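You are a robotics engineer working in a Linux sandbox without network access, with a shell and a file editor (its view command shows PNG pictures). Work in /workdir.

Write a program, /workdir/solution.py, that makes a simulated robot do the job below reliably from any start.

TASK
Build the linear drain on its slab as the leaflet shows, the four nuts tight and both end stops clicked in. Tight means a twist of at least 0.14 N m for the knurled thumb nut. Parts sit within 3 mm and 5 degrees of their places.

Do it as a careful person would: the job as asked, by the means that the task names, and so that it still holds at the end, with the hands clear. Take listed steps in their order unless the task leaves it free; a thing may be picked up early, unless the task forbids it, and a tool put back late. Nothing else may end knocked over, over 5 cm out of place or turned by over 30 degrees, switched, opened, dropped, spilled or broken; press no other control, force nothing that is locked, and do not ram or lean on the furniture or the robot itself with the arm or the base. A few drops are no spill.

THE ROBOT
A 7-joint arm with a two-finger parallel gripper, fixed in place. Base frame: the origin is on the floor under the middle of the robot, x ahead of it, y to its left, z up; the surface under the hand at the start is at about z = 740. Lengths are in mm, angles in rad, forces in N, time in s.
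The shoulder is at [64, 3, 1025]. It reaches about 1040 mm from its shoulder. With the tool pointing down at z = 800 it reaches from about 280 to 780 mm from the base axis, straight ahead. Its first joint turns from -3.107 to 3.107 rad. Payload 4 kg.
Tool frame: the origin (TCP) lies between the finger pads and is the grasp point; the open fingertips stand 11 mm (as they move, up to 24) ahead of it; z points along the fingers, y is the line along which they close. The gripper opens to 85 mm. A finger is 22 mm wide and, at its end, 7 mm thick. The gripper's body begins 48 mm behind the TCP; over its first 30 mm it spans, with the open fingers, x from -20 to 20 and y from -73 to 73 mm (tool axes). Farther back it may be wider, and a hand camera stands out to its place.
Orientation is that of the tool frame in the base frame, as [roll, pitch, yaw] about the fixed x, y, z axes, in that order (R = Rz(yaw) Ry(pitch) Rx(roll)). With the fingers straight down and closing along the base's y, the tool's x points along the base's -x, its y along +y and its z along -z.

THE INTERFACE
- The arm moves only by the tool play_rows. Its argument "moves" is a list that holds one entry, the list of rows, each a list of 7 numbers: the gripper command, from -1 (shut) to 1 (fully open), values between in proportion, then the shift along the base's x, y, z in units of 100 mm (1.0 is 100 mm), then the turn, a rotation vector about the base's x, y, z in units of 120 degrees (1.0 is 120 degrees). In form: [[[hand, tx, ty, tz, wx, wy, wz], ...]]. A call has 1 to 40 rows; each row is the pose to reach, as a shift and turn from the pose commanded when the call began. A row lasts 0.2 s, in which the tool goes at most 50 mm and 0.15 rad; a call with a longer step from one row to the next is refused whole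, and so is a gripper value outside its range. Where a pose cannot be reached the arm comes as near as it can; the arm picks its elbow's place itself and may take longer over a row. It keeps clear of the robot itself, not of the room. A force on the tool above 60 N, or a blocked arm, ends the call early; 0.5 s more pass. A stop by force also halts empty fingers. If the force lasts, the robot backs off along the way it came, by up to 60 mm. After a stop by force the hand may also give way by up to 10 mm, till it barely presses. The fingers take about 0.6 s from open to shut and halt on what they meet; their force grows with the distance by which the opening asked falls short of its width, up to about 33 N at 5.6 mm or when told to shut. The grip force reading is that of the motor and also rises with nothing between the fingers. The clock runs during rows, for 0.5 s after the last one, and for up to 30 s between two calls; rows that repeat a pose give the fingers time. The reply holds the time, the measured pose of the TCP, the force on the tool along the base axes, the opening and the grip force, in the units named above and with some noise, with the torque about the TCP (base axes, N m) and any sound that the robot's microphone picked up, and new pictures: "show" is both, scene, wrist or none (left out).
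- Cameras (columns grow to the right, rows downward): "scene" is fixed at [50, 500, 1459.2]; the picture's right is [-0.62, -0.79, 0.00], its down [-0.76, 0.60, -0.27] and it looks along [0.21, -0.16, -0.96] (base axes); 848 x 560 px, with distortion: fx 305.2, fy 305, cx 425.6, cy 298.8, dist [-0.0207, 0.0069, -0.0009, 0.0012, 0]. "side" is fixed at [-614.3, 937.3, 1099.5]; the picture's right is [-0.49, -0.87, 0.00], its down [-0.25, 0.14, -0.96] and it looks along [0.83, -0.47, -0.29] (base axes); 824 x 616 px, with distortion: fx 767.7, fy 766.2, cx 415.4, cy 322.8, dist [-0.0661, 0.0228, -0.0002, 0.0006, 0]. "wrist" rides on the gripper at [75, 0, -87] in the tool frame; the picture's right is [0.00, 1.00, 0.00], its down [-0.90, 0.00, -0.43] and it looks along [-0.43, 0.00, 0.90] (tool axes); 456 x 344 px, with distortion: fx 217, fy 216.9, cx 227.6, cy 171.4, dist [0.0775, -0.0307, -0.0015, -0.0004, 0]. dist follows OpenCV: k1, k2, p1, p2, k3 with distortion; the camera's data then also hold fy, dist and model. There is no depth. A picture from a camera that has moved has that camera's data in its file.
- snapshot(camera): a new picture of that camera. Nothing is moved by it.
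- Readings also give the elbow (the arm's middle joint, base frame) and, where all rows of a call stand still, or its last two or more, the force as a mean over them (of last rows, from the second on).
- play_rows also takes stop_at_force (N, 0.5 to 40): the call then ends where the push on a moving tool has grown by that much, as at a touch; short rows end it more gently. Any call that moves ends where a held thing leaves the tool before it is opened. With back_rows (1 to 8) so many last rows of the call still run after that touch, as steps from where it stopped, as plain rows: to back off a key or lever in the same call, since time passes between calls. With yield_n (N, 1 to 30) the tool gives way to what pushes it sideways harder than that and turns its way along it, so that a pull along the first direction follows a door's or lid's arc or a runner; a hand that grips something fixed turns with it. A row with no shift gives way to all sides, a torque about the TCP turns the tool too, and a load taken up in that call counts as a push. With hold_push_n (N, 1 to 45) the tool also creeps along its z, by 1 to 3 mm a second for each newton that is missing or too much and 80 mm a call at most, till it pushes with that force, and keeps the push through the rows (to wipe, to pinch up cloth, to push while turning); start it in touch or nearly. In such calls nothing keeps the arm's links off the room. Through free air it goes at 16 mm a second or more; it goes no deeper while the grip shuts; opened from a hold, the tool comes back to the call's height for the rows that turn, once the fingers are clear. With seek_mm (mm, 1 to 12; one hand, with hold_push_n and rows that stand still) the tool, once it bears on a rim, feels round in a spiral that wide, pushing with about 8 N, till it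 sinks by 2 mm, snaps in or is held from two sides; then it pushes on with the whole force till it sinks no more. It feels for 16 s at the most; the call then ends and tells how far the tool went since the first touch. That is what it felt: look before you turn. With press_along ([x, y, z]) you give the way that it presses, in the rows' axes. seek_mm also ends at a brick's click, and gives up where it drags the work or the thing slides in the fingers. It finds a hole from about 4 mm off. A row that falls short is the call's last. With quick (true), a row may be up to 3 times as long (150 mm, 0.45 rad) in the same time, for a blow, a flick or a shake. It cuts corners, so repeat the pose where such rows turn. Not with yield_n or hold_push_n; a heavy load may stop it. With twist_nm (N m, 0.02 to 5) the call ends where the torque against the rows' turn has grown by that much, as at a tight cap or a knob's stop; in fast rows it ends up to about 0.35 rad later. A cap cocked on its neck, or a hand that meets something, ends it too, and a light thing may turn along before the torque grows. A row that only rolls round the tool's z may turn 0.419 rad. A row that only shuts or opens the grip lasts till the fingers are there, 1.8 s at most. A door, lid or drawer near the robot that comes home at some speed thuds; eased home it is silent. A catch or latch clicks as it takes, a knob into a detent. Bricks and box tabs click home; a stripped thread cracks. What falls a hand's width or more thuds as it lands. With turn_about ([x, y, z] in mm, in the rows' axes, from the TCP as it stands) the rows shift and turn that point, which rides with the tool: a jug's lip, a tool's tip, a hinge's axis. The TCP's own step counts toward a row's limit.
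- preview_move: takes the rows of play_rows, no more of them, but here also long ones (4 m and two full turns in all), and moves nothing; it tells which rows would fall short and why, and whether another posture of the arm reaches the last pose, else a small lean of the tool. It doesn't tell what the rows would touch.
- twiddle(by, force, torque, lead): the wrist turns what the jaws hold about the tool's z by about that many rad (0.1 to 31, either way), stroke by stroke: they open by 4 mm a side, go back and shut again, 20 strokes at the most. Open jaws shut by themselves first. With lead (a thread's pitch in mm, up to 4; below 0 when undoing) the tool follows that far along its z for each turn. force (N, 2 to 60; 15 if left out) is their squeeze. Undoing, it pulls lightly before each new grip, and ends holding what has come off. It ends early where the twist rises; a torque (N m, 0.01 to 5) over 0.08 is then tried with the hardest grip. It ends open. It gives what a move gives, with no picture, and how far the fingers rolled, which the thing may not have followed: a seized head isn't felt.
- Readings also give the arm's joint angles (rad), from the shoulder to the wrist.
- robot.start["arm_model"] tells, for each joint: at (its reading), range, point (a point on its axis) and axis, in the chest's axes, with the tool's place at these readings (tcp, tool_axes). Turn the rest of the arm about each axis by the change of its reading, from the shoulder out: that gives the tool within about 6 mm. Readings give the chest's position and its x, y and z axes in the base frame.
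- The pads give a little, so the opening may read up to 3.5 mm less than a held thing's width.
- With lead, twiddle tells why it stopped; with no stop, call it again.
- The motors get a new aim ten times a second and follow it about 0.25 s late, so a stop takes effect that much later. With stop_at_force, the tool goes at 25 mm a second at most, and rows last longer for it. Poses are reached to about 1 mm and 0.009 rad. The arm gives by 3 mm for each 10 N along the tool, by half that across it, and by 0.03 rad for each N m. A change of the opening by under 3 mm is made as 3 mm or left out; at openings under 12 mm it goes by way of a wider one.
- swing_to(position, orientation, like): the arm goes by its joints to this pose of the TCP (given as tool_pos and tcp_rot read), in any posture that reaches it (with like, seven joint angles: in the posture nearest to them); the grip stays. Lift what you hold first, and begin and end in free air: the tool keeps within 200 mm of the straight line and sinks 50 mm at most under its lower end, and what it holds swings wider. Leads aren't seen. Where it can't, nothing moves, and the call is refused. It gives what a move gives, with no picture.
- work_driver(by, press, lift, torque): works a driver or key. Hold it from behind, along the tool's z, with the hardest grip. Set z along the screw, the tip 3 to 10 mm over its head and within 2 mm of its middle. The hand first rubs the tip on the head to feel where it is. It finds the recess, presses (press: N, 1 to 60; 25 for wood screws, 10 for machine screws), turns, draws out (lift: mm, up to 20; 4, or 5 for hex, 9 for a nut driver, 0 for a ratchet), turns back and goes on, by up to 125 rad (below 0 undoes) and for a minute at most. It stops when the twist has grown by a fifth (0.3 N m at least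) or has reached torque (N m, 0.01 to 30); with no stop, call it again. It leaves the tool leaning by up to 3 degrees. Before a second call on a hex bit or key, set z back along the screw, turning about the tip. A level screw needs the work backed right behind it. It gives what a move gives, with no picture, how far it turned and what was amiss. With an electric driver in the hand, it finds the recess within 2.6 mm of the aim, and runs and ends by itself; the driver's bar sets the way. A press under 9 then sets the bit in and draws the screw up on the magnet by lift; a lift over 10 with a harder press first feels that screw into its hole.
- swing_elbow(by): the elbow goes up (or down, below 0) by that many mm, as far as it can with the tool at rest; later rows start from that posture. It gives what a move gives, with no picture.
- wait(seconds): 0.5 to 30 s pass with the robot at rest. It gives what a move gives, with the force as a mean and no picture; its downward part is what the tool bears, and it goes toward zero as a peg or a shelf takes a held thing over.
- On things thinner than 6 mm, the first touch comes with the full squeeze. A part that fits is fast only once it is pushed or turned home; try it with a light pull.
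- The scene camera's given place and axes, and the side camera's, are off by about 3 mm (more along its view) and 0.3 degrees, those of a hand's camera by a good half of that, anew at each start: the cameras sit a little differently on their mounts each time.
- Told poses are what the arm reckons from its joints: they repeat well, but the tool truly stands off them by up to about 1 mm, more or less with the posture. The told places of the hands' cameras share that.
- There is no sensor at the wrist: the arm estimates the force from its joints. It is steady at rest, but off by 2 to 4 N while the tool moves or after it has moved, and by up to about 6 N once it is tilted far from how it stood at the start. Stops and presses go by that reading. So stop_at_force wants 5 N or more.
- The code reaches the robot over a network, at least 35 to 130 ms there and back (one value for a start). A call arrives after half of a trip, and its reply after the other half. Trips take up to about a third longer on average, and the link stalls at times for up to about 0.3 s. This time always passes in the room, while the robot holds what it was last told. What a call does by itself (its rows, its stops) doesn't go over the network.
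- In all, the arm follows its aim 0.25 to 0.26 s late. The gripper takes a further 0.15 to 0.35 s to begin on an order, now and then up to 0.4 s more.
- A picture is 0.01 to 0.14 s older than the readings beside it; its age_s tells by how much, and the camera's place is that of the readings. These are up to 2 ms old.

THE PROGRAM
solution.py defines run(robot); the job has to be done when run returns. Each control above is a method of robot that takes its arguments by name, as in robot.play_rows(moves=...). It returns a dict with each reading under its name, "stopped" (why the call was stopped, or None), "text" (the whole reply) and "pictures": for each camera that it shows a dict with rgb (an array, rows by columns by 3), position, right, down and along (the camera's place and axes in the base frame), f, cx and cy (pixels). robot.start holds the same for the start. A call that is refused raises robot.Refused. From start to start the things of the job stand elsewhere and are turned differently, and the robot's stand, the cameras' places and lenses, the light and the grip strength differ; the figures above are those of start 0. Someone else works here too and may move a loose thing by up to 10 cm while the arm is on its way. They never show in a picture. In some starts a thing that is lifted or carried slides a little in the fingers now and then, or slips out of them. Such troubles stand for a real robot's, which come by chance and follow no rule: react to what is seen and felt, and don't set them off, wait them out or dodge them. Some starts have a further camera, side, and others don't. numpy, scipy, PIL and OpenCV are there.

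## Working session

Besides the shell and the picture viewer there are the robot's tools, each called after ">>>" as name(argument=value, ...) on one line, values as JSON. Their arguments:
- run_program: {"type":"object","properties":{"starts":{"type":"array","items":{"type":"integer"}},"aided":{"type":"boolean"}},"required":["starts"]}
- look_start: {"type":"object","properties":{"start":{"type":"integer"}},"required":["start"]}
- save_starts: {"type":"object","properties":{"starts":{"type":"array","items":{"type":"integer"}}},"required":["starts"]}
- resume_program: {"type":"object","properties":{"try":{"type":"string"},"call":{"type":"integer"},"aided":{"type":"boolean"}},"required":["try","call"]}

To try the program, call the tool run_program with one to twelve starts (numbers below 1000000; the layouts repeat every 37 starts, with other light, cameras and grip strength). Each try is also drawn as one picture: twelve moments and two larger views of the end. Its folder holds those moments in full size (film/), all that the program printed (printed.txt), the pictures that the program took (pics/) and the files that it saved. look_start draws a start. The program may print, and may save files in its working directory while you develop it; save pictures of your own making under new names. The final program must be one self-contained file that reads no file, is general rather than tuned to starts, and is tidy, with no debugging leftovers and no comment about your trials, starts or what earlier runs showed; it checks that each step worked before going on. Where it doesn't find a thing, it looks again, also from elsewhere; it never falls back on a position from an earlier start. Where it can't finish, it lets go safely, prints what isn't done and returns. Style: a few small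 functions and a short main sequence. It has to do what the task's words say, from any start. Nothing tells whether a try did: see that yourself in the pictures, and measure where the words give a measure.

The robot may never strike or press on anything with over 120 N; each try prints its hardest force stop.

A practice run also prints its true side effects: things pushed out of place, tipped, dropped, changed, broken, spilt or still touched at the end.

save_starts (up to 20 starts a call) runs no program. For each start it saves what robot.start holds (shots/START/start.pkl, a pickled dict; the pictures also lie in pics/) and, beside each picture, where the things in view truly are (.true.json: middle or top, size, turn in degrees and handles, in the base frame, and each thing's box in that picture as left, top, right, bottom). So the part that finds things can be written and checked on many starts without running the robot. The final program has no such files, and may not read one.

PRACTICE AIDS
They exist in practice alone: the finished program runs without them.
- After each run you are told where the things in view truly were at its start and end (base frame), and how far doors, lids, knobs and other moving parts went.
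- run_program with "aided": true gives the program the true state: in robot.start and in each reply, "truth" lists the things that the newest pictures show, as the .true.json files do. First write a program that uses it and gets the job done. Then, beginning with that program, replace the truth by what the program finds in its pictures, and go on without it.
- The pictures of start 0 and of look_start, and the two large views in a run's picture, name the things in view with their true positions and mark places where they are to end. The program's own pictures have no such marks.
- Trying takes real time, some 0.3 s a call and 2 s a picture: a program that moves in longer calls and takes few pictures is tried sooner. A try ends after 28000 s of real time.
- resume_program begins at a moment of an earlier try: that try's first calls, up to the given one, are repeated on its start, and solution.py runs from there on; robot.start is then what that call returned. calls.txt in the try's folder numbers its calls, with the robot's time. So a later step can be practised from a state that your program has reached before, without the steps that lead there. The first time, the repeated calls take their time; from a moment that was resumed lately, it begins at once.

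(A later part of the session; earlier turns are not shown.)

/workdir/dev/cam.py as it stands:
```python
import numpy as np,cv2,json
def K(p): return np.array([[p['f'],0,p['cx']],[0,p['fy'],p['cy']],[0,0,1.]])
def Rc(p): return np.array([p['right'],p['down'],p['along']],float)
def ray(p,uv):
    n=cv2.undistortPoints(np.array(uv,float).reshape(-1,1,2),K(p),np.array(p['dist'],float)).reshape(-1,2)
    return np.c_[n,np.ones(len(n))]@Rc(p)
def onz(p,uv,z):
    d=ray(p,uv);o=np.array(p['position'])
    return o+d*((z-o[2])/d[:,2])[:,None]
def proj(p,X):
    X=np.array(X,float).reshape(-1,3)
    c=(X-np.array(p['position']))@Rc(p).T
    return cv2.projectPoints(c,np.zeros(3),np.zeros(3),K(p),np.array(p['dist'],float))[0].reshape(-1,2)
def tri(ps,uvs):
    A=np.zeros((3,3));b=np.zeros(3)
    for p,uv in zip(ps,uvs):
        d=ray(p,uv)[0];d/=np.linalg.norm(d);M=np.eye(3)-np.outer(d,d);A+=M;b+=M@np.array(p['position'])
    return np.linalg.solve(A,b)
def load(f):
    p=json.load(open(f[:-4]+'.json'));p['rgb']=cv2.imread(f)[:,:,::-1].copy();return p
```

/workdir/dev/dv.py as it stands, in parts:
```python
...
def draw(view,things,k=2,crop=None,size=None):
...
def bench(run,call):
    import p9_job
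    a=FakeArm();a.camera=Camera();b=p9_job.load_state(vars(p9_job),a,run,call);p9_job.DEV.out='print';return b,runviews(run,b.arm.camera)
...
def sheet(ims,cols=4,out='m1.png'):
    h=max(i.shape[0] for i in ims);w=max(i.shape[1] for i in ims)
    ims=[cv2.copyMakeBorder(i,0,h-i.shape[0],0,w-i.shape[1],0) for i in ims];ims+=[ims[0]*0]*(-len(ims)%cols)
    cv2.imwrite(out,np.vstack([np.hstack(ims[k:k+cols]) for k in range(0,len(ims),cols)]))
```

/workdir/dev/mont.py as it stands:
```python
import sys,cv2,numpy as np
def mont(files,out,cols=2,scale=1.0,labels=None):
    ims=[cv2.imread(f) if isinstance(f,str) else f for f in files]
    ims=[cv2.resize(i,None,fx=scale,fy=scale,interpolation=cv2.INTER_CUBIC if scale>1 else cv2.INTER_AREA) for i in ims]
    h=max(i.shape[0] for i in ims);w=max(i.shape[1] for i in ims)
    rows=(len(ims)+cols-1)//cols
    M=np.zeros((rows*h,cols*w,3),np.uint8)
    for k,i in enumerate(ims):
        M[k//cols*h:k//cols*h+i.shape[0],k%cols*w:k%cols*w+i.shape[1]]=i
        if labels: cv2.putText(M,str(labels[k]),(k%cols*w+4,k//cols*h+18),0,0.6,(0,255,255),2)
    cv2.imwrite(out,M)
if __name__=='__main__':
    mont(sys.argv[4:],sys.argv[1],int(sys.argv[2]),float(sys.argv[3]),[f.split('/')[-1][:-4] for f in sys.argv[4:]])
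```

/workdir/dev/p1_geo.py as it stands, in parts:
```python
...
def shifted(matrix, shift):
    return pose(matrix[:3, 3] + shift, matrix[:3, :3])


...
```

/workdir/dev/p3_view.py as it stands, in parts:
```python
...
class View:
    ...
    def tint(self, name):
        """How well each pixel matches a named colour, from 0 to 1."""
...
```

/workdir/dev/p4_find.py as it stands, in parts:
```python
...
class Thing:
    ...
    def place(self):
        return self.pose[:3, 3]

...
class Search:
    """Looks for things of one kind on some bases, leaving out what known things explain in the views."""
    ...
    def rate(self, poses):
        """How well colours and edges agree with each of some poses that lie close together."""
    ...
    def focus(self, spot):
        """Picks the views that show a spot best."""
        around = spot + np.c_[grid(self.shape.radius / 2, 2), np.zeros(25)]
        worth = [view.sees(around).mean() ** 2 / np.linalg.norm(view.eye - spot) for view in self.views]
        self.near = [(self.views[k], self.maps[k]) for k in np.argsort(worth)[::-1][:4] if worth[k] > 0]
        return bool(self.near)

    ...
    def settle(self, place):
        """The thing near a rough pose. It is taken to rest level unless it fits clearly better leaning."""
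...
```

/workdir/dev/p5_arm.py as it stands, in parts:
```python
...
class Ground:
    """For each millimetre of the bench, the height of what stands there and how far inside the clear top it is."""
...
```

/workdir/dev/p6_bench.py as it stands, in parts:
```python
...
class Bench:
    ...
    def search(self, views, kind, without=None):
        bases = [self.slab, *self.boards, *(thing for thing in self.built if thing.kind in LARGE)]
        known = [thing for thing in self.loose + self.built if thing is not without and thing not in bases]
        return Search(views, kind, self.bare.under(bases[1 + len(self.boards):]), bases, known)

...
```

View /workdir/dev/m1.png

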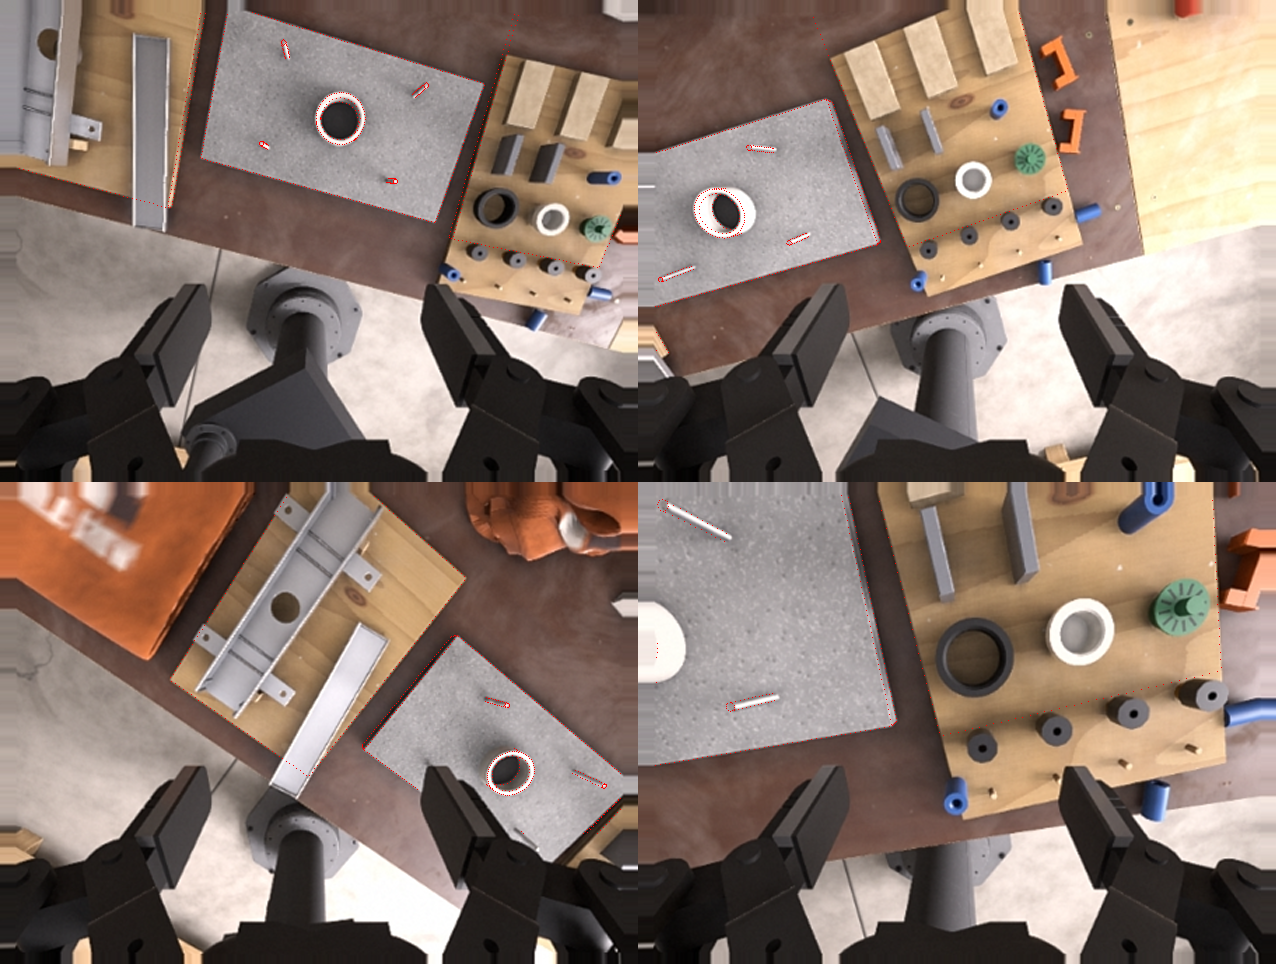

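```bash
cd /workdir/dev; grep 'found seal' /workdir/runs/021_start95/log.txt | cut -c1-130 | head -8;  cat > t33.py <<'E'
from dv import *
from p9_job import *
import copy
b,V=bench('021_start94',31)
cs=sorted(V);vs=[V[c] for c in (cs[0],cs[7],cs[8])]
s=Search(vs,'board',Ground(b.slab.place-20*Z),known=[b.slab]);s.focus(b.boards[0].place)
P=b.boards[0].pose
for d in range(-110,30,10):
    p=shifted(P,P[:3,0]*d);print(d,s.rate(p[None]).round(2),end=' ')
print();print(s.settle(shifted(P,P[:3,0]*-78)))
ims=[]
for v in vs[:2]:
    w=copy.copy(v);w.rgb=np.dstack([v.tint('wood')]*3)*255;ims.append(draw(w,[],1.4))
b,V=bench('021_start95',31);cs=[c for c in sorted(V) if c<=31][-6:];t=[x for x in b.loose if x.kind=='seal'][0]
s=b.search([V[c] for c in cs],'seal',t);s.focus(t.place);print(t,b.bare(t.place[None],b.bare.inset))
for v,l in s.near[:2]: ims.append(draw(v,[(t.shape,t.pose)],1.4))
sheet(ims,2)
E
python3 t33.py
```

```text
found seal [298.07 162.02 754.53] 0.42 <seal [309.1 143.6 767.6] z[0.61 -0.79 -0.] x127.6 s0.73>
found seal [309.31 184.5 754.53] 0.41 <seal [291.2 171.7 767.6] z[-0.31 0.95 -0.] x-71.7 s0.58>
found seal [320.55 162.02 754.53] 0.37 <seal [310.5 144.6 767.6] z[0.61 -0.79 -0.] x127.5 s0.73>
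found seal [281.21 145.16 754.53] 0.36 <seal [275.2 166.4 766.7] z[-0.31 0.95 0.] x21.3 s0.71>
found seal [303.69 139.54 754.53] 0.33 <seal [310.1 144.3 767.6] z[0.61 -0.79 -0.] x127.5 s0.73>
found seal [286.83 184.5 754.53] 0.32 <seal [293.6 172.4 767.6] z[-0.31 0.95 -0.] x-71.8 s0.57>
found seal [309.31 206.98 754.53] 0.31 <seal [314.1 202.3 767.6] z[0.31 -0.95 -0.] x108.0 s0.49>
found seal [331.79 184.5 754.53] 0.31 <seal [317.9 198.4 767.6] z[0.06 -1. -0.] x93.6 s0.44>
-110 [0.88] -100 [0.83] -90 [0.92] -80 [1.18] -70 [1.02] -60 [0.99] -50 [0.96] -40 [0.94] -30 [0.97] -20 [0.98] -10 [0.95] 0 [1.02] 10 [0.93] 20 [0.88] 
<board [606.8 288.8 746. ] z[-0.  0.  1.] x48.8 s0.97>
<seal [309.1 143.6 767.6] z[ 0.61 -0.79 -0.  ] x127.6 s0.73> [31.88]
```

View /workdir/dev/m1.png

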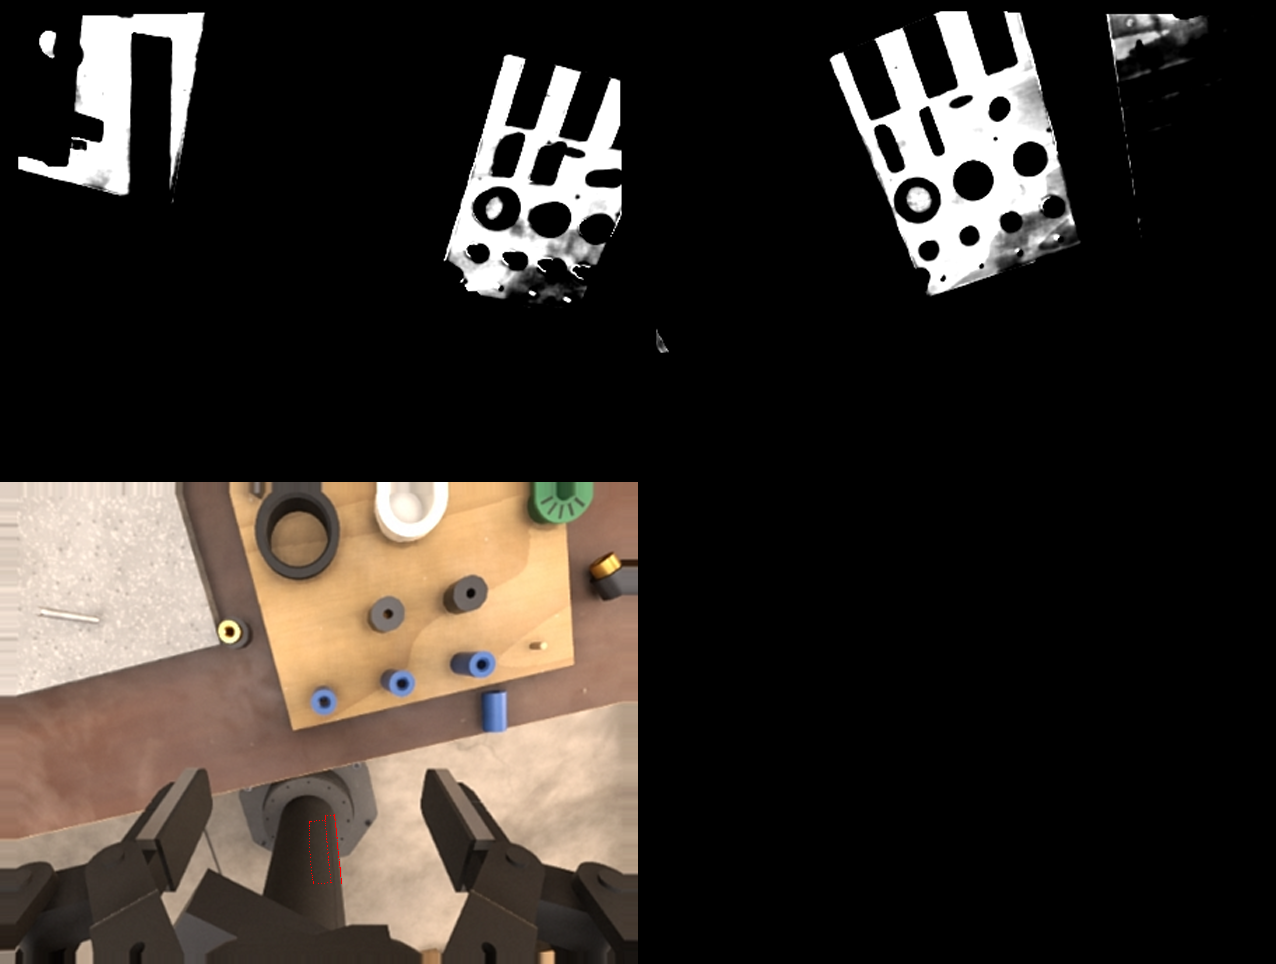

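```bash
cd /workdir/dev; wc -l p*.py; cat p1_geo.py p2_shapes.py
```

```text
  149 p1_geo.py
   75 p2_shapes.py
  164 p3_view.py
  194 p4_find.py
  186 p5_arm.py
  163 p6_bench.py
  170 p7_grasp.py
  140 p8_hand.py
  232 p9_job.py
 1473 total
from collections import namedtuple
from contextlib import suppress
from functools import cached_property, lru_cache
from itertools import product

import cv2
import numpy as np
from scipy import ndimage
from scipy.spatial.transform import Rotation
from scipy.stats import qmc

import sys; sys.path.insert(0, '/workdir/dev'); from devlog import *  # DEV
X, Y, Z = np.eye(3)


# ---------------------------------------------------------------- geometry

def unit(v):
    return v / (np.linalg.norm(v, axis=-1, keepdims=True) + 1e-12)


def turn(axis, degrees):
    return Rotation.from_rotvec(np.radians(degrees) * np.asarray(axis, float)).as_matrix()


def pose(place=(0, 0, 0), axes=np.eye(3)):
    matrix = np.eye(4)
    matrix[:3, :3], matrix[:3, 3] = axes, place
    return matrix


def inverse(matrix):
    return pose(-matrix[:3, :3].T @ matrix[:3, 3], matrix[:3, :3].T)


def apply(matrix, points):
    """The points carried by a pose, or by each of a stack of poses."""
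    if matrix.ndim == 3:
        return points @ matrix[:, :3, :3].transpose(0, 2, 1) + matrix[:, None, :3, 3]
    return np.asarray(points, float) @ matrix[:3, :3].T + matrix[:3, 3]


def shifted(matrix, shift):
    return pose(matrix[:3, 3] + shift, matrix[:3, :3])


def nudged(matrix, step):
    """The pose shifted by step[:3] and turned by the rotation vector step[3:], in base axes."""
    return pose(matrix[:3, 3] + step[:3], Rotation.from_rotvec(step[3:]).as_matrix() @ matrix[:3, :3])


def difference(goal, now):
    """The step that nudges one pose to another."""
    return np.r_[goal[:3, 3] - now[:3, 3], Rotation.from_matrix(goal[:3, :3] @ now[:3, :3].T).as_rotvec()]


def angle(a, b):
    return np.degrees(np.arccos(np.clip(unit(a) @ unit(b), -1, 1)))


def signed_angle(a, b, axis):
    return np.degrees(np.arctan2(np.cross(a, b) @ axis, a @ b))


def wrapped(degrees, period=360):
    return (degrees + period / 2) % period - period / 2


def swing(a, b):
    """The least turn that takes one direction to another, as a rotation vector."""
    return unit(np.cross(a, b)) * np.radians(angle(a, b))


def heading(v):
    return np.degrees(np.arctan2(v[1], v[0]))


def box(xs, ys, zs):
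    corners = np.array([(x, y, z) for x in sorted(xs) for y in sorted(ys) for z in sorted(zs)], float)
    return corners, [(0, 1, 3, 2), (4, 6, 7, 5), (0, 4, 5, 1), (2, 3, 7, 6), (0, 2, 6, 4), (1, 5, 7, 3)]


def lathe(profile, at=(0, 0), sides=32):
    """A (radius, height) profile, running upward on the outside, spun about z."""
    spin = np.arange(sides) * 2 * np.pi / sides
    points = np.array([(at[0] + r * np.cos(a), at[1] + r * np.sin(a), z) for r, z in profile for a in spin])
    rings = [sides * profile.index(point) for point in profile]
    return points, [(low + k, low + (k + 1) % sides, high + (k + 1) % sides, high + k)
                    for low, high in zip(rings, rings[1:]) for k in range(sides)]


def edge_samples(points, faces, spacing):
    """Points along a mesh's creases, each with its stretch of edge and the normals on both sides."""
    quads, sides, samples = points[np.array(faces)], {}, []
    for face, normal in zip(faces, unit(np.cross(quads[:, 2] - quads[:, 0], quads[:, 3] - quads[:, 1]))):
        for a, b in zip(face, face[1:] + face[:1]):
            sides.setdefault((min(a, b), max(a, b)), []).append(normal)
    for (a, b), pair in sides.items():
        along = points[b] - points[a]
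        if len(pair) == 2 and pair[0] @ pair[1] < 0.9999 and along @ along > 1e-6:
            count = max(1, round(np.linalg.norm(along) / spacing))
            samples += [(points[a] + along * (k + 0.5) / count, along / count, *pair) for k in range(count)]
    return samples


class Shape:
    """A solid of boxes and turned pieces, its origin half way up if centred. Dim pieces show no edges."""

    def __init__(self, pieces, dim=(), spacing=2.5, centred=True, shiny=False):
        heights = np.concatenate([points[:, 2] for points, _ in [*pieces, *dim]])
        lift = Z * (heights.min() + heights.max()) / 2 * centred
        pieces, self.shiny = [(points - lift, faces) for points, faces in pieces], shiny
        self.quads = np.concatenate([points[np.array(faces)] for points, faces in pieces]
                                    + [points[np.array(faces)] - lift for points, faces in dim])
        self.corners = np.unique(self.quads.reshape(-1, 3).round(3), axis=0)
        self.half, self.radius = self.corners.max(0), np.linalg.norm(self.corners, axis=1).max()
        samples = np.array([sample for piece in pieces for sample in edge_samples(*piece, spacing)])
        for block in (points for points, _ in pieces if len(points) == 8):
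            for side in (0.02, -0.02):
                beside = samples[:, 0] + side * (samples[:, 2] - samples[:, 3])
                samples = samples[~np.all((beside > block[0]) & (beside < block[7]), 1)]
        self.points, self.stretches, self.left, self.right = samples.transpose(1, 0, 2)
        self.sharp = np.sum(self.left * self.right, 1) < 0.8
        margin = 2 + self.radius / 12
        self.probes = qmc.scale(qmc.Halton(3, scramble=False).random(160), self.corners.min(0) - margin, self.half + margin)

    def depth(self, eye, points):
        """Where the sight lines from eye to the points first meet the solid (1 is at the point)."""
        quads = self.quads - eye
        normals = np.cross(quads[:, 2] - quads[:, 0], quads[:, 3] - quads[:, 1])
        offsets = np.sum(normals * quads[:, 0], 1)
        quads, normals, offsets = quads[offsets < 0], normals[offsets < 0], offsets[offsets < 0]
        rays = points - eye
        walls = np.cross(quads, np.roll(quads, -1, 1))
        hit = rays @ walls[:, 0].T <= 1e-6
        for k in (1, 2, 3):
            hit &= rays @ walls[:, k].T <= 1e-6
        ray, face = np.nonzero(hit)
        first = np.full(len(rays), np.inf)
        np.minimum.at(first, ray, offsets[face] / np.minimum(np.sum(rays[ray] * normals[face], 1), -1e-9))
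        return first

    def edges(self, eye):
        """Indices of the edge samples seen from eye, and which of them lie on the outline."""
        sight = eye - self.points
        left, right = np.sum(self.left * sight, 1) > 0, np.sum(self.right * sight, 1) > 0
        index = np.flatnonzero((left != right) | (left & self.sharp))
        first = self.depth(eye, self.points[index] + 0.2 * unit(self.left[index] + self.right[index]))
        return index[first > 0.997], np.isinf(first[first > 0.997])
from p1_geo import *


# ---------------------------------------------------------------- what the things look like

SIDES = (1, -1)
STUDS = [(85 * a, 56.5 * b) for a in SIDES for b in SIDES]


def slab_shape():
    return Shape([box((-170, 170), (-95, 95), (-20, 0)), lathe([(31, 0), (31, 22), (25, 22), (25, 1.5), (0, 1.5)])]
                 + [lathe([(2.8, 0), (2.8, 48), (0, 48)], at, 12) for at in STUDS], spacing=4, centred=False)


def hole(radius, top, at=(0, 0)):
    return lathe([(radius + 0.05, top + 0.05), (radius, top + 0.05), (radius, top)], at)


def channel_shape():
    rims = [box((-140, 140), (26 * a, 29 * a), (46.9, 47)) for a in SIDES]
    lugs = [box((x - 12, x + 12), (28 * np.sign(y), 68 * np.sign(y)), (22.9, 23)) for x, y in STUDS]
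    walls = [box((-140, 140), (26 * a, 29 * a), (20, 46.9)) for a in SIDES]
    return Shape(rims + lugs + [hole(17, 23)] + [hole(4, 23, at) for at in STUDS],
                 walls + [box((-140, 140), (-26, 26), (20, 23)), lathe([(0, 0), (20, 0), (20, 20)])], 4, shiny=True)


def carrier_shape():
    def frame(low, high):
        return ([box((-125, 125), (21 * a, 23 * a), (low, high)) for a in SIDES]
                + [box((123 * a, 125 * a), (-21, 21), (low, high)) for a in SIDES])
    return Shape(frame(8.9, 9), frame(0, 8.9) + [box((-123, 123), (-21, 21), (0, 4.3))], 4, shiny=True)


def bridge_shape():
    return Shape([box((-8, 8), (-25.5, 25.5), (13.5, 23.5))]
                 + [box((-8, 8), (15 * a, 24.7 * a), (0, 13.5)) for a in SIDES]
                 + [box((-8, 8), (23.5 * a, 25.5 * a), (23.5, 27.5)) for a in SIDES])


SHAPES = {
    'slab': slab_shape(),
    'board': Shape([box((-165, 165), (-115, 115), (0, 12))], spacing=6),
    'pegs': Shape([lathe([(3.5, 6), (3.5, 19), (0, 19)], (-143.5, y), 12) for y in (-84, -28, 28, 84)], centred=False),
    'rails': Shape([box((104 * a, 116 * a), (2, 76), (6, 29.5)) for a in SIDES], centred=False),
    'seal': Shape([lathe([(20.4, 0), (24.6, 0), (24.6, 14), (28.1, 14), (28.1, 22), (21, 22), (20.4, 0)])]),
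    'sleeve': Shape([lathe([(3.6, 0), (8.9, 0), (8.9, 32), (3.6, 32), (3.6, 0)], sides=24)]),
    'channel': channel_shape(),
    'nut': Shape([lathe([(3.1, 0), (7.2, 0), (7.2, 10), (11.4, 10), (11.4, 28), (3.1, 28), (3.1, 0)], sides=24)]),
    'end stop': Shape([box((-5, 5), (-25.5, 25.5), (0, 32))]),
    'trap': Shape([lathe([(0, 0), (15.8, 0), (16.5, 2), (16.5, 17), (22.3, 17), (22.3, 27), (15, 27), (14, 24), (14, 3)])],
                  [lathe([(14, 3), (0, 3)])]),
    'sieve': Shape([lathe([(0, 0), (12.5, 0), (13.5, 15.6), (19.4, 15.6), (19.4, 18), (6, 18), (6, 30), (0, 30)])]),
    'bridge': bridge_shape(),
    'carrier': carrier_shape(),
    'strip': Shape([box((-39.5, 39.5), (-19.5, 19.5), (0, 12))]),
}


def fingertip(width):
    """How far the fingertips stand ahead of the TCP."""
    return 11 + 52 * (np.sqrt(1 - (width / 114.3 - 0.087) ** 2) - 0.755)


def finger_blocks(width):
    """Pads, fingers and their links in tool axes, as ranges of x, y and z."""
    tip, inner = fingertip(width), width / 2
    spans = ((11, inner, inner + 7, tip - 38, tip), (11, inner + 7, inner + 10, tip - 9, tip - 5),
             (10, inner + 7, inner + 13.5, tip - 42, tip - 9), (12, inner + 3, inner + 34, -60, tip - 39),
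             (20, 0, 64 + inner / 4, -95, tip - 72 + inner / 3))
    return [((-x, x), (a * y0, a * y1), (z0, z1)) for x, y0, y1, z0, z1 in spans for a in SIDES]


# The palm with the wrist, the camera, the box opposite it and the arm's own camera.
BODY_BLOCKS = [((-38, 38), (-38, 38), (-350, -80)), ((38, 98), (-14, 14), (-125, -80)),
               ((-54, -38), (-24, 24), (-124, -80)), ((38, 80), (-48, 48), (-168, -141))]
```

```bash
cd /workdir/dev; cat p3_view.py p4_find.py
```

```text
from p2_shapes import *


# ---------------------------------------------------------------- pictures and fitting

# Ranges of warmth, greenness and lightness, as logarithms against the slab's grey.
TINTS = {
    'pale': ((-0.3, 0.3), (-0.08, 0.08), (-0.3, 0.45)),
    'brown': ((0.14, 0.68), (-0.11, 0.11), (-2, 0.6)),
    'wood': ((0.36, 0.65), (0.01, 0.11), (-1.0, 0.3)),
    'blue': ((-2, -0.2), (-0.2, 0.05), (-2, 0.5)),
    'green': ((-0.4, 0.2), (0.12, 1), (-2, 0.5)),
    'orange': ((0.72, 3), (-0.2, 0.13), (-1.8, 0.5)),
    'stone': ((0.16, 0.37), (0.005, 0.085), (-0.15, 0.6)),
    'white': ((-0.16, 0.18), (-0.05, 0.07), (-0.3, 1)),
    'steel': ((-0.16, 0.16), (-0.05, 0.05), (-0.7, 1)),
    'grey': ((-0.2, 0.24), (-0.033, 0.04), (-1.3, 0.12)),
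    'black': ((-0.16, 0.28), (-0.033, 0.04), (-3, -0.38)),
    'glossy': ((-0.16, 0.28), (-0.033, 0.04), (-3, -0.15)),
    'brass': ((0.58, 2), (0.06, 0.4), (-1.6, 0.6)),
}


class Camera:
    """What is learnt about the hand's camera: its mounting error and the colour of the light."""

    def __init__(self):
        self.error, self.grey = np.eye(4), np.full(3, 165.0)


class View:
    """One picture of the hand's camera, freed of distortion, with the fingers masked out."""

    def __init__(self, picture, tool, width, camera):
        axes = np.array([picture['right'], picture['down'], picture['along']]).T
        self.told, self.tool, self.camera = pose(picture['position'], Rotation.from_matrix(axes).as_matrix()), tool, camera
        self.focal = np.array([picture['f'], picture.get('fy', picture['f'])])
        self.centre = np.array([picture['cx'], picture['cy']])
        lens = np.r_[np.c_[np.diag(self.focal), self.centre], [Z]]
        size = picture['rgb'].shape[1::-1]
        maps = cv2.initUndistortRectifyMap(lens, np.array(picture.get('dist', [0] * 5), float), None, lens, size, cv2.CV_32F)
        self.rgb = cv2.remap(picture['rgb'].astype(np.float32), *maps, cv2.INTER_CUBIC, borderMode=cv2.BORDER_REPLICATE)
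        free = cv2.remap(np.ones(size[::-1], np.uint8), *maps, cv2.INTER_NEAREST)
        for block in finger_blocks(width):
            corners = self.project(apply(tool, box(*block)[0]))
            cv2.fillConvexPoly(free, cv2.convexHull(corners.round().astype(np.int32)), 0)
        self.free = cv2.erode(free, np.ones((5, 5), np.uint8), borderValue=0).astype(np.float32)

    def tint(self, name):
        """How well each pixel matches a named colour, from 0 to 1."""
        red, green, blue = np.log(cv2.GaussianBlur(self.rgb, (0, 0), 0.7).clip(0) / self.camera.grey + 0.08).transpose(2, 0, 1)
        match = self.free.copy()
        for value, (low, high), soft in zip((red - blue, green - (red + blue) / 2, (red + green + blue) / 3),
                                            TINTS[name], (0.08, 0.03, 0.2)):
            match *= (np.minimum(value - low, high - value) / soft + 0.5).clip(0, 1)
        return match

    @cached_property
    def grain(self):
        """The way across the picture's edges, as cosine and sine of twice its angle."""
        smooth = np.log(cv2.GaussianBlur(self.rgb, (0, 0), 0.6).clip(0) + 25)
        across, down = (cv2.Sobel(smooth, cv2.CV_32F, k, 1 - k) / 8 for k in (1, 0))
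        double = np.dstack([(across ** 2 - down ** 2).sum(2), 2 * (across * down).sum(2)])
        return cv2.GaussianBlur(double * (self.free / ((across ** 2 + down ** 2).sum(2) + 0.004))[..., None], (0, 0), 1)

    @property
    def pose(self):
        return self.told @ self.camera.error

    @property
    def eye(self):
        return self.pose[:3, 3]

    def project(self, points):
        local = apply(inverse(self.pose), points)
        return local[..., :2] / np.maximum(local[..., 2:], 1) * self.focal + self.centre

    def on_level(self, pixels, height):
        rays = np.c_[(np.asarray(pixels) - self.centre) / self.focal, np.ones(len(pixels))] @ self.pose[:3, :3].T
        return self.eye + rays * (height - self.eye[2]) / np.minimum(rays[:, 2:], -0.05)

    def sees(self, points):
        return sample(self.free, self.project(points)) > 0.9


def sample(image, pixels, how=cv2.INTER_LINEAR):
    """The image's values at pixel positions, zero outside."""
    flat = np.asarray(pixels, np.float32).reshape(-1, 2)
    padded = np.concatenate([flat, np.zeros((256 - len(flat) % 256, 2), np.float32)]).reshape(-1, 256, 2)
    values = cv2.remap(image, padded, None, how).reshape((-1,) + image.shape[2:])
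    return values[:len(flat)].reshape(np.shape(pixels)[:-1] + image.shape[2:])


def in_sight(view, points, blockers):
    """Which points are in the picture and hidden by none of the blocking things."""
    seen = view.sees(points)
    for thing in blockers:
        eye, local = apply(inverse(thing.pose), view.eye), apply(inverse(thing.pose), points)
        near = seen & (np.linalg.norm(np.cross(unit(local - eye), eye), axis=1) < thing.shape.radius)
        if near.any():
            seen[near] = thing.shape.depth(eye, local[near]) > 0.99
    return seen


def edge_matches(view, shape, place, reach, blockers):
    """For each visible edge point: the way across it, how far off the picture's edge is, its strength and weight."""
    index, _ = shape.edges(apply(inverse(place), view.eye))
    index = index[in_sight(view, apply(place, shape.points[index]), blockers)]
    points = apply(place, shape.points[index])
    pixels = view.project(points)
    stretch = view.project(points + shape.stretches[index] @ place[:3, :3].T) - pixels
    along = unit(stretch)
    across = along[:, ::-1] * (-1, 1)
    steps = np.arange(-reach - 1, reach + 1.1, 0.5)
    lines = pixels[:, None] + steps[:, None] * across[:, None]
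    ahead, middle, behind = (sample(view.rgb, lines + k * along[:, None], cv2.INTER_CUBIC) for k in (1, 0, -1))
    profile = (ahead + middle + behind) / 3
    slope = np.linalg.norm(profile[:, 2:] - profile[:, :-2], axis=2)
    askew = np.linalg.norm(ahead - behind, axis=2)[:, 2:-2] / 2
    before, peak, after = slope[:, :-2], slope[:, 1:-1], slope[:, 2:]
    clear = np.maximum(peak - askew - 1, 0) * (peak >= before) * (peak > after) * (sample(view.free, lines[:, 2:-2]) > 0.5)
    if shape.shiny:
        outward = view.project(points + (shape.left + shape.right)[index] * (1, 1, 0) @ place[:3, :3].T) - pixels
        clear *= (profile[:, 3:-1] - profile[:, 1:-3]).sum(2) * np.sum(outward * across, 1)[:, None] < 0
    strength = clear / (clear + 4 + 0.03 * profile[:, 2:-2].sum(2) / 3)
    offsets = steps[2:-2] + 0.25 * (before - after) / np.minimum(before - 2 * peak + after, -1e-6)
    best = np.arange(len(index)), (strength ** 2 * np.exp(-(steps[2:-2] / reach) ** 2)).argmax(1)
    return points, across, offsets[best].clip(-reach, reach), strength[best], np.linalg.norm(stretch, axis=1).clip(0, 4)


def edge_slopes(view, points, across, middle):
    """How edge points move across their edges as the thing, and as the camera, shifts and turns."""
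    local = apply(inverse(view.pose), points)
    flat = across * view.focal / local[:, 2:]
    slope = np.c_[flat, -np.sum(flat * local[:, :2], 1) / local[:, 2]]
    outer = slope @ view.pose[:3, :3].T
    return np.c_[outer, np.cross(points - middle, outer), -slope, -np.cross(local, slope)]


def fit(views, shape, start, slack, reach=4, blockers=(), axes=np.eye(3), calibrate=False):
    """Lays a shape's edges on those of the pictures. slack is the doubt in mm and degrees along and about the axes.

    Returns the pose, the share of its edges that the pictures bear out and their length in pixels."""
    spread = np.r_[slack[:3], np.radians(slack[3:]), np.array([3, 3, 3, 0.005, 0.005, 0.005]) * calibrate] + 1e-7
    basis = np.kron(np.diag([1, 1, 0, 0]), axes) + np.kron(np.diag([0, 0, 1, 1]), np.eye(3))
    place, camera, state = start, views[0].camera, np.zeros(12)
    if calibrate:
        state[6:] = difference(camera.error, np.eye(4)) / spread[6:]
    for span in np.maximum(np.round(2 * reach * np.array([1, 1, 0.7, 0.5, 0.3, 0, 0])) / 2, 1.5):
        matches = [edge_matches(view, shape, place, span, blockers) for view in views]
        slopes = np.concatenate([edge_slopes(view, *match[:2], place[:3, 3]) for view, match in zip(views, matches)])
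        slopes = slopes @ basis * spread
        offsets, strength, length = (np.concatenate([match[k] for match in matches]) for k in (2, 3, 4))
        step = np.zeros(12)
        for scale in (span, span / 2, span / 3, span / 3):
            weights = length * strength ** 2 / (1 + ((offsets - slopes @ step) / scale) ** 2) ** 2 / (4 * scale)
            step = np.linalg.solve((slopes.T * weights) @ slopes + np.eye(12), (slopes.T * weights) @ offsets - state)
        state += step
        change = basis @ (state * spread)
        place = nudged(start, change[:6])
        if calibrate:
            camera.error = nudged(np.eye(4), change[6:])
    borne = length * strength * np.exp(-((offsets - slopes @ step) / 0.9) ** 2)
    return place, borne.sum() / (length.sum() + 20), length.sum()
from p3_view import *


# ---------------------------------------------------------------- finding things

TABLE = 740
COLOURS = {'slab': 'pale', 'board': 'wood', 'sleeve': 'blue', 'sieve': 'green', 'bridge': 'orange', 'strip': 'stone',
           'channel': 'steel', 'carrier': 'steel', 'trap': 'white', 'seal': 'black', 'end stop': 'grey', 'nut': 'glossy'}
ROUND = ('seal', 'sleeve', 'nut', 'trap', 'sieve')
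LEAST_SCORE = {'slab': 0.85, 'channel': 0.7, 'carrier': 0.72, 'nut': 0.55}
LARGE = ('slab', 'board', 'channel', 'carrier')


class Thing:
    def __init__(self, kind, place, score=1.0):
        self.kind, self.shape, self.pose, self.score, self.tries = kind, SHAPES[kind], place, score, 0

    def __repr__(self): return f'<{self.kind} {self.place.round(1)} z{self.pose[:3, 2].round(2)} x{heading(self.pose[:3, 0]):.1f} s{self.score:.2f}>'  # DEV
    @property
    def place(self):
        return self.pose[:3, 3]

    def overlaps(self, other):
        return bool(np.all(np.abs(apply(inverse(self.pose), other.place)) < self.shape.half + 0.7 * other.shape.half.min()))


def rest_turns(kind):
    """The ways in which a thing of this kind may be lying about."""
    if kind in ROUND:
        tilts = {'sleeve': (0, 30, 65, 90), 'seal': (0, 20, 80, 180), 'nut': (0, 25, 70, 90, 110, 180)}
        return [turn(Z, yaw) @ turn(Y, tilt) for tilt in tilts.get(kind, (0, 22, 48, 72, 95, 135, 180))
                for yaw in np.linspace(0, 360, 1 + int(17.5 * np.sin(np.radians(tilt)) ** 0.5), endpoint=False)]
    faces = {'bridge': (np.eye(3), turn(Y, 180), turn(Y, 90), turn(Y, -90), turn(Z, 180) @ turn(X, 90), turn(X, 90)),
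             'end stop': (np.eye(3), turn(Y, 90), turn(X, 90)), 'strip': (np.eye(3), turn(X, 90))}
    return [turn(Z, yaw) @ face for face in faces.get(kind, [np.eye(3)]) for yaw in range(0, 180, 10 if kind in LARGE else 15)]


def resting(shape, axes, spots, ground):
    """Poses of a shape that is turned by axes and let down on the ground at each spot."""
    poses = np.tile(pose(axes=axes), (len(spots), 1, 1))
    poses[:, :2, 3] = spots
    body = np.r_[shape.points[::3], shape.corners[::1 + len(shape.corners) // 40]] @ axes.T * (0.8, 0.8, 1)
    poses[:, 2, 3] = (ground(poses[:, None, :3, 3] + body) - body[:, 2]).max(1)
    return poses


def levelled(kind, place):
    """The pose set level if it is nearly so, or else None."""
    axes = place[:3, :3]
    for normal in [axes[:, 2], unit(Z - axes[:, 2] * axes[2, 2])] if kind in ROUND else axes.T:
        if abs(normal[2]) > np.cos(np.radians(13)):
            return nudged(place, np.r_[0, 0, 0, swing(normal * np.sign(normal[2]), Z)])
    return None


def grid(step, count):
    line = step * np.arange(-count, count + 1)
    return np.stack(np.meshgrid(line, line), -1).reshape(-1, 2)


def silhouette(view, thing):
    mask = np.zeros(view.free.shape, np.uint8)
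    for quad in view.project(apply(thing.pose, thing.shape.quads)).clip(-3000, 3000):
        cv2.fillConvexPoly(mask, quad.round().astype(np.int32), 1)
    return mask


class Search:
    """Looks for things of one kind on some bases, leaving out what known things explain in the views."""

    def __init__(self, views, kind, ground, bases=(), known=()):
        self.views, self.kind, self.shape, self.ground, self.known = views, kind, SHAPES[kind], ground, list(bases)
        tints = [COLOURS[kind], 'brass' if kind == 'nut' else COLOURS[kind]]
        self.maps = [np.dstack([*map(view.tint, tints), view.free]).astype(np.float32) for view in views]
        for thing in known:
            self.explain(thing)

    def explain(self, thing):
        self.known.append(thing)
        for view, layers in zip(self.views, self.maps):
            layers[silhouette(view, thing) > 0] *= (0, 0, 0.3)

    def colour_map(self, middle, reach, ceiling):
        """Seen from above, how the colour of this kind stands out around a place."""
        size = np.sort(self.shape.half)[1]
        step = max(3.5, size / 5)
        count = int((reach + 3 * size) / step)
        spots = (middle[:2] + grid(step, count)).reshape(2 * count + 1, -1, 2)
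        points = np.dstack([spots, self.ground(spots) + min(self.shape.half[2], 12) + 4])
        total = sum(sample(layers, view.project(points)) for view, layers in zip(self.views, self.maps))
        allowed = (self.ground(spots, self.ground.inset) > -5) & (self.ground(spots) < ceiling)
        share = total @ (0.4, 0.6, 0) / (total[..., 2] + 0.3)
        strength = (ndimage.gaussian_filter(share * allowed, 0.65 * size / step)
                    - 0.8 * ndimage.gaussian_filter(share * (0.4 + 0.6 * allowed), 1.5 * size / step))
        inside = allowed & (np.linalg.norm(spots - middle[:2], axis=2) < reach)
        return points[inside], strength[inside]

    def rate(self, poses):
        """How well colours and edges agree with each of some poses that lie close together."""
        sums, middle = np.zeros((5, len(poses))), poses[len(poses) // 2]
        for view, layers in self.near:
            eye = apply(inverse(middle), view.eye)
            first = self.shape.depth(eye, self.shape.probes)
            inside = np.isfinite(first)
            probes = eye + (self.shape.probes - eye) * np.where(inside, first, 1)[:, None]
            seen = sample(layers, view.project(apply(poses, probes)))
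            own = np.where(probes[:, 2] < -4.1, seen[..., 1], seen[..., 0])
            sums[0] += own @ inside
            sums[1] += seen[..., 2] @ inside + 0.6 * seen[..., 0] @ ~inside
            index, _ = self.shape.edges(eye)
            index = index[::1 + len(index) // 70]
            pixels = view.project(apply(poses, self.shape.points[index]))
            u, v = (view.project(apply(poses, self.shape.points[index] + self.shape.stretches[index])) - pixels).T
            length, grain = np.hypot(u, v) + 1e-6, sample(view.grain, pixels).T
            sums[2] += ((grain[0] * (v * v - u * u) - grain[1] * 2 * u * v) / length).sum(0) / length.sum(0)
            sums[3] += (sample(view.free, pixels).T * length).sum(0) / length.sum(0)
        return sums[0] / (sums[1] + 15) + sums[2] / (sums[3] + 0.2)

    def sharpen(self, place, step):
        """The best rated pose on ever finer grids of shifts and turns about the vertical."""
        for step in step / 2.5 ** np.arange(1, 4 if self.kind in LARGE else 2):
            turns = [turn(Z, k * np.degrees(step / self.shape.radius)) @ place[:3, :3] for k in (-1, 0, 1)]
            poses = np.concatenate([resting(self.shape, axes, place[:2, 3] + grid(step, 2), self.ground) for axes in turns])
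            place = poses[self.rate(poses).argmax()]
        return place

    def focus(self, spot):
        """Picks the views that show a spot best."""
        around = spot + np.c_[grid(self.shape.radius / 2, 2), np.zeros(25)]
        worth = [view.sees(around).mean() ** 2 / np.linalg.norm(view.eye - spot) for view in self.views]
        self.near = [(self.views[k], self.maps[k]) for k in np.argsort(worth)[::-1][:4] if worth[k] > 0]
        return bool(self.near)

    def trial(self, place, slack, reaches=(4, 2), axes=np.eye(3)):
        """Fits a rough pose to the edges and scores it."""
        for reach in reaches:
            place, borne, _ = fit([view for view, _ in self.near], self.shape, place, slack, reach, self.known, axes)
        return Thing(self.kind, place, (borne * max(self.rate(place[None])[0], 0)) ** 0.5)

    def settle(self, place):
        """The thing near a rough pose. It is taken to rest level unless it fits clearly better leaning."""
        lean = 3 if self.kind in LARGE else 9
        free = self.trial(place, (3, 3, 2.5, lean, lean, 8))
        sunk = resting(self.shape, free.pose[:3, :3], free.pose[None, :2, 3], self.ground)[0, 2, 3] - free.place[2]
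        for level in (levelled(self.kind, place), levelled(self.kind, free.pose)):
            if level is not None:
                rest = resting(self.shape, level[:3, :3], level[None, :2, 3], self.ground)[0]
                down = abs(rest[2, 3] - level[2, 3]) < 6 and self.kind != 'channel'
                flat = self.trial(rest if down else level, (3, 3, 0.15 if down else 2, 0, 0, 8))
                if flat.score > free.score - (0.09 + 0.03 * np.clip(sunk - 1, 0, 5) if down else 0.04):
                    return flat
        return free

    def around(self, spot):
        """The best fitting thing near a spot."""
        if not self.focus(np.r_[spot[:2], self.ground(spot[None])[0] + 10]):
            return Thing(self.kind, pose(), 0)
        step, rough = self.shape.radius / 8, []
        for axes in rest_turns(self.kind):
            poses = resting(self.shape, axes, spot[:2] + grid(step, 7 if self.kind in LARGE else 4), self.ground)
            rates = self.rate(poses)
            rough.append((rates.max(), poses[rates.argmax()]))
        rough.sort(key=lambda entry: -entry[0])
        things = [self.settle(self.sharpen(place, step)) for _, place in rough[:5]]
        return max(filter(self.credible, things), key=lambda thing: thing.score, default=Thing(self.kind, pose(), 0))

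    def credible(self, thing):
        """A nut that does not stand upright has to show its brass stem."""
        stem = apply(thing.pose, np.c_[grid(4, 1), np.full(9, -9)])
        seen = sum(sample(layers, view.project(stem)).sum(0) for view, layers in self.near)
        return thing.kind != 'nut' or thing.pose[2, 2] > 0.8 or seen[1] > 0.15 * seen[2] + 0.5

    def find(self, count, middle, reach, ceiling=np.inf):
        """Up to count things within reach of a place, sought where their colour stands out most."""
        found, doubtful, tried = [], [], []
        least = LEAST_SCORE.get(self.kind, 0.64)
        while len(found) < count and len(tried) < 8 + count:
            spots, strength = self.colour_map(middle, reach, ceiling)
            for spot in tried:
                strength[np.linalg.norm(spots - spot, axis=1) < 0.7 * self.shape.radius] = 0
            if strength.max(initial=0) < 0.04:
                break
            thing = self.around(spots[strength.argmax()])
            note('found', self.kind, spots[strength.argmax()], round(strength.max(), 2), thing)  # DEV
            if thing.score > max(least + 0.12, 0.76):
                found.append(thing)
                self.explain(thing)
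            else:
                tried.append(spots[strength.argmax()])
                doubtful.append(thing)
        for thing in sorted(doubtful, key=lambda other: -other.score):
            if len(found) < count and thing.score > least and not any(thing.overlaps(other) for other in found):
                found.append(thing)
        return found
```

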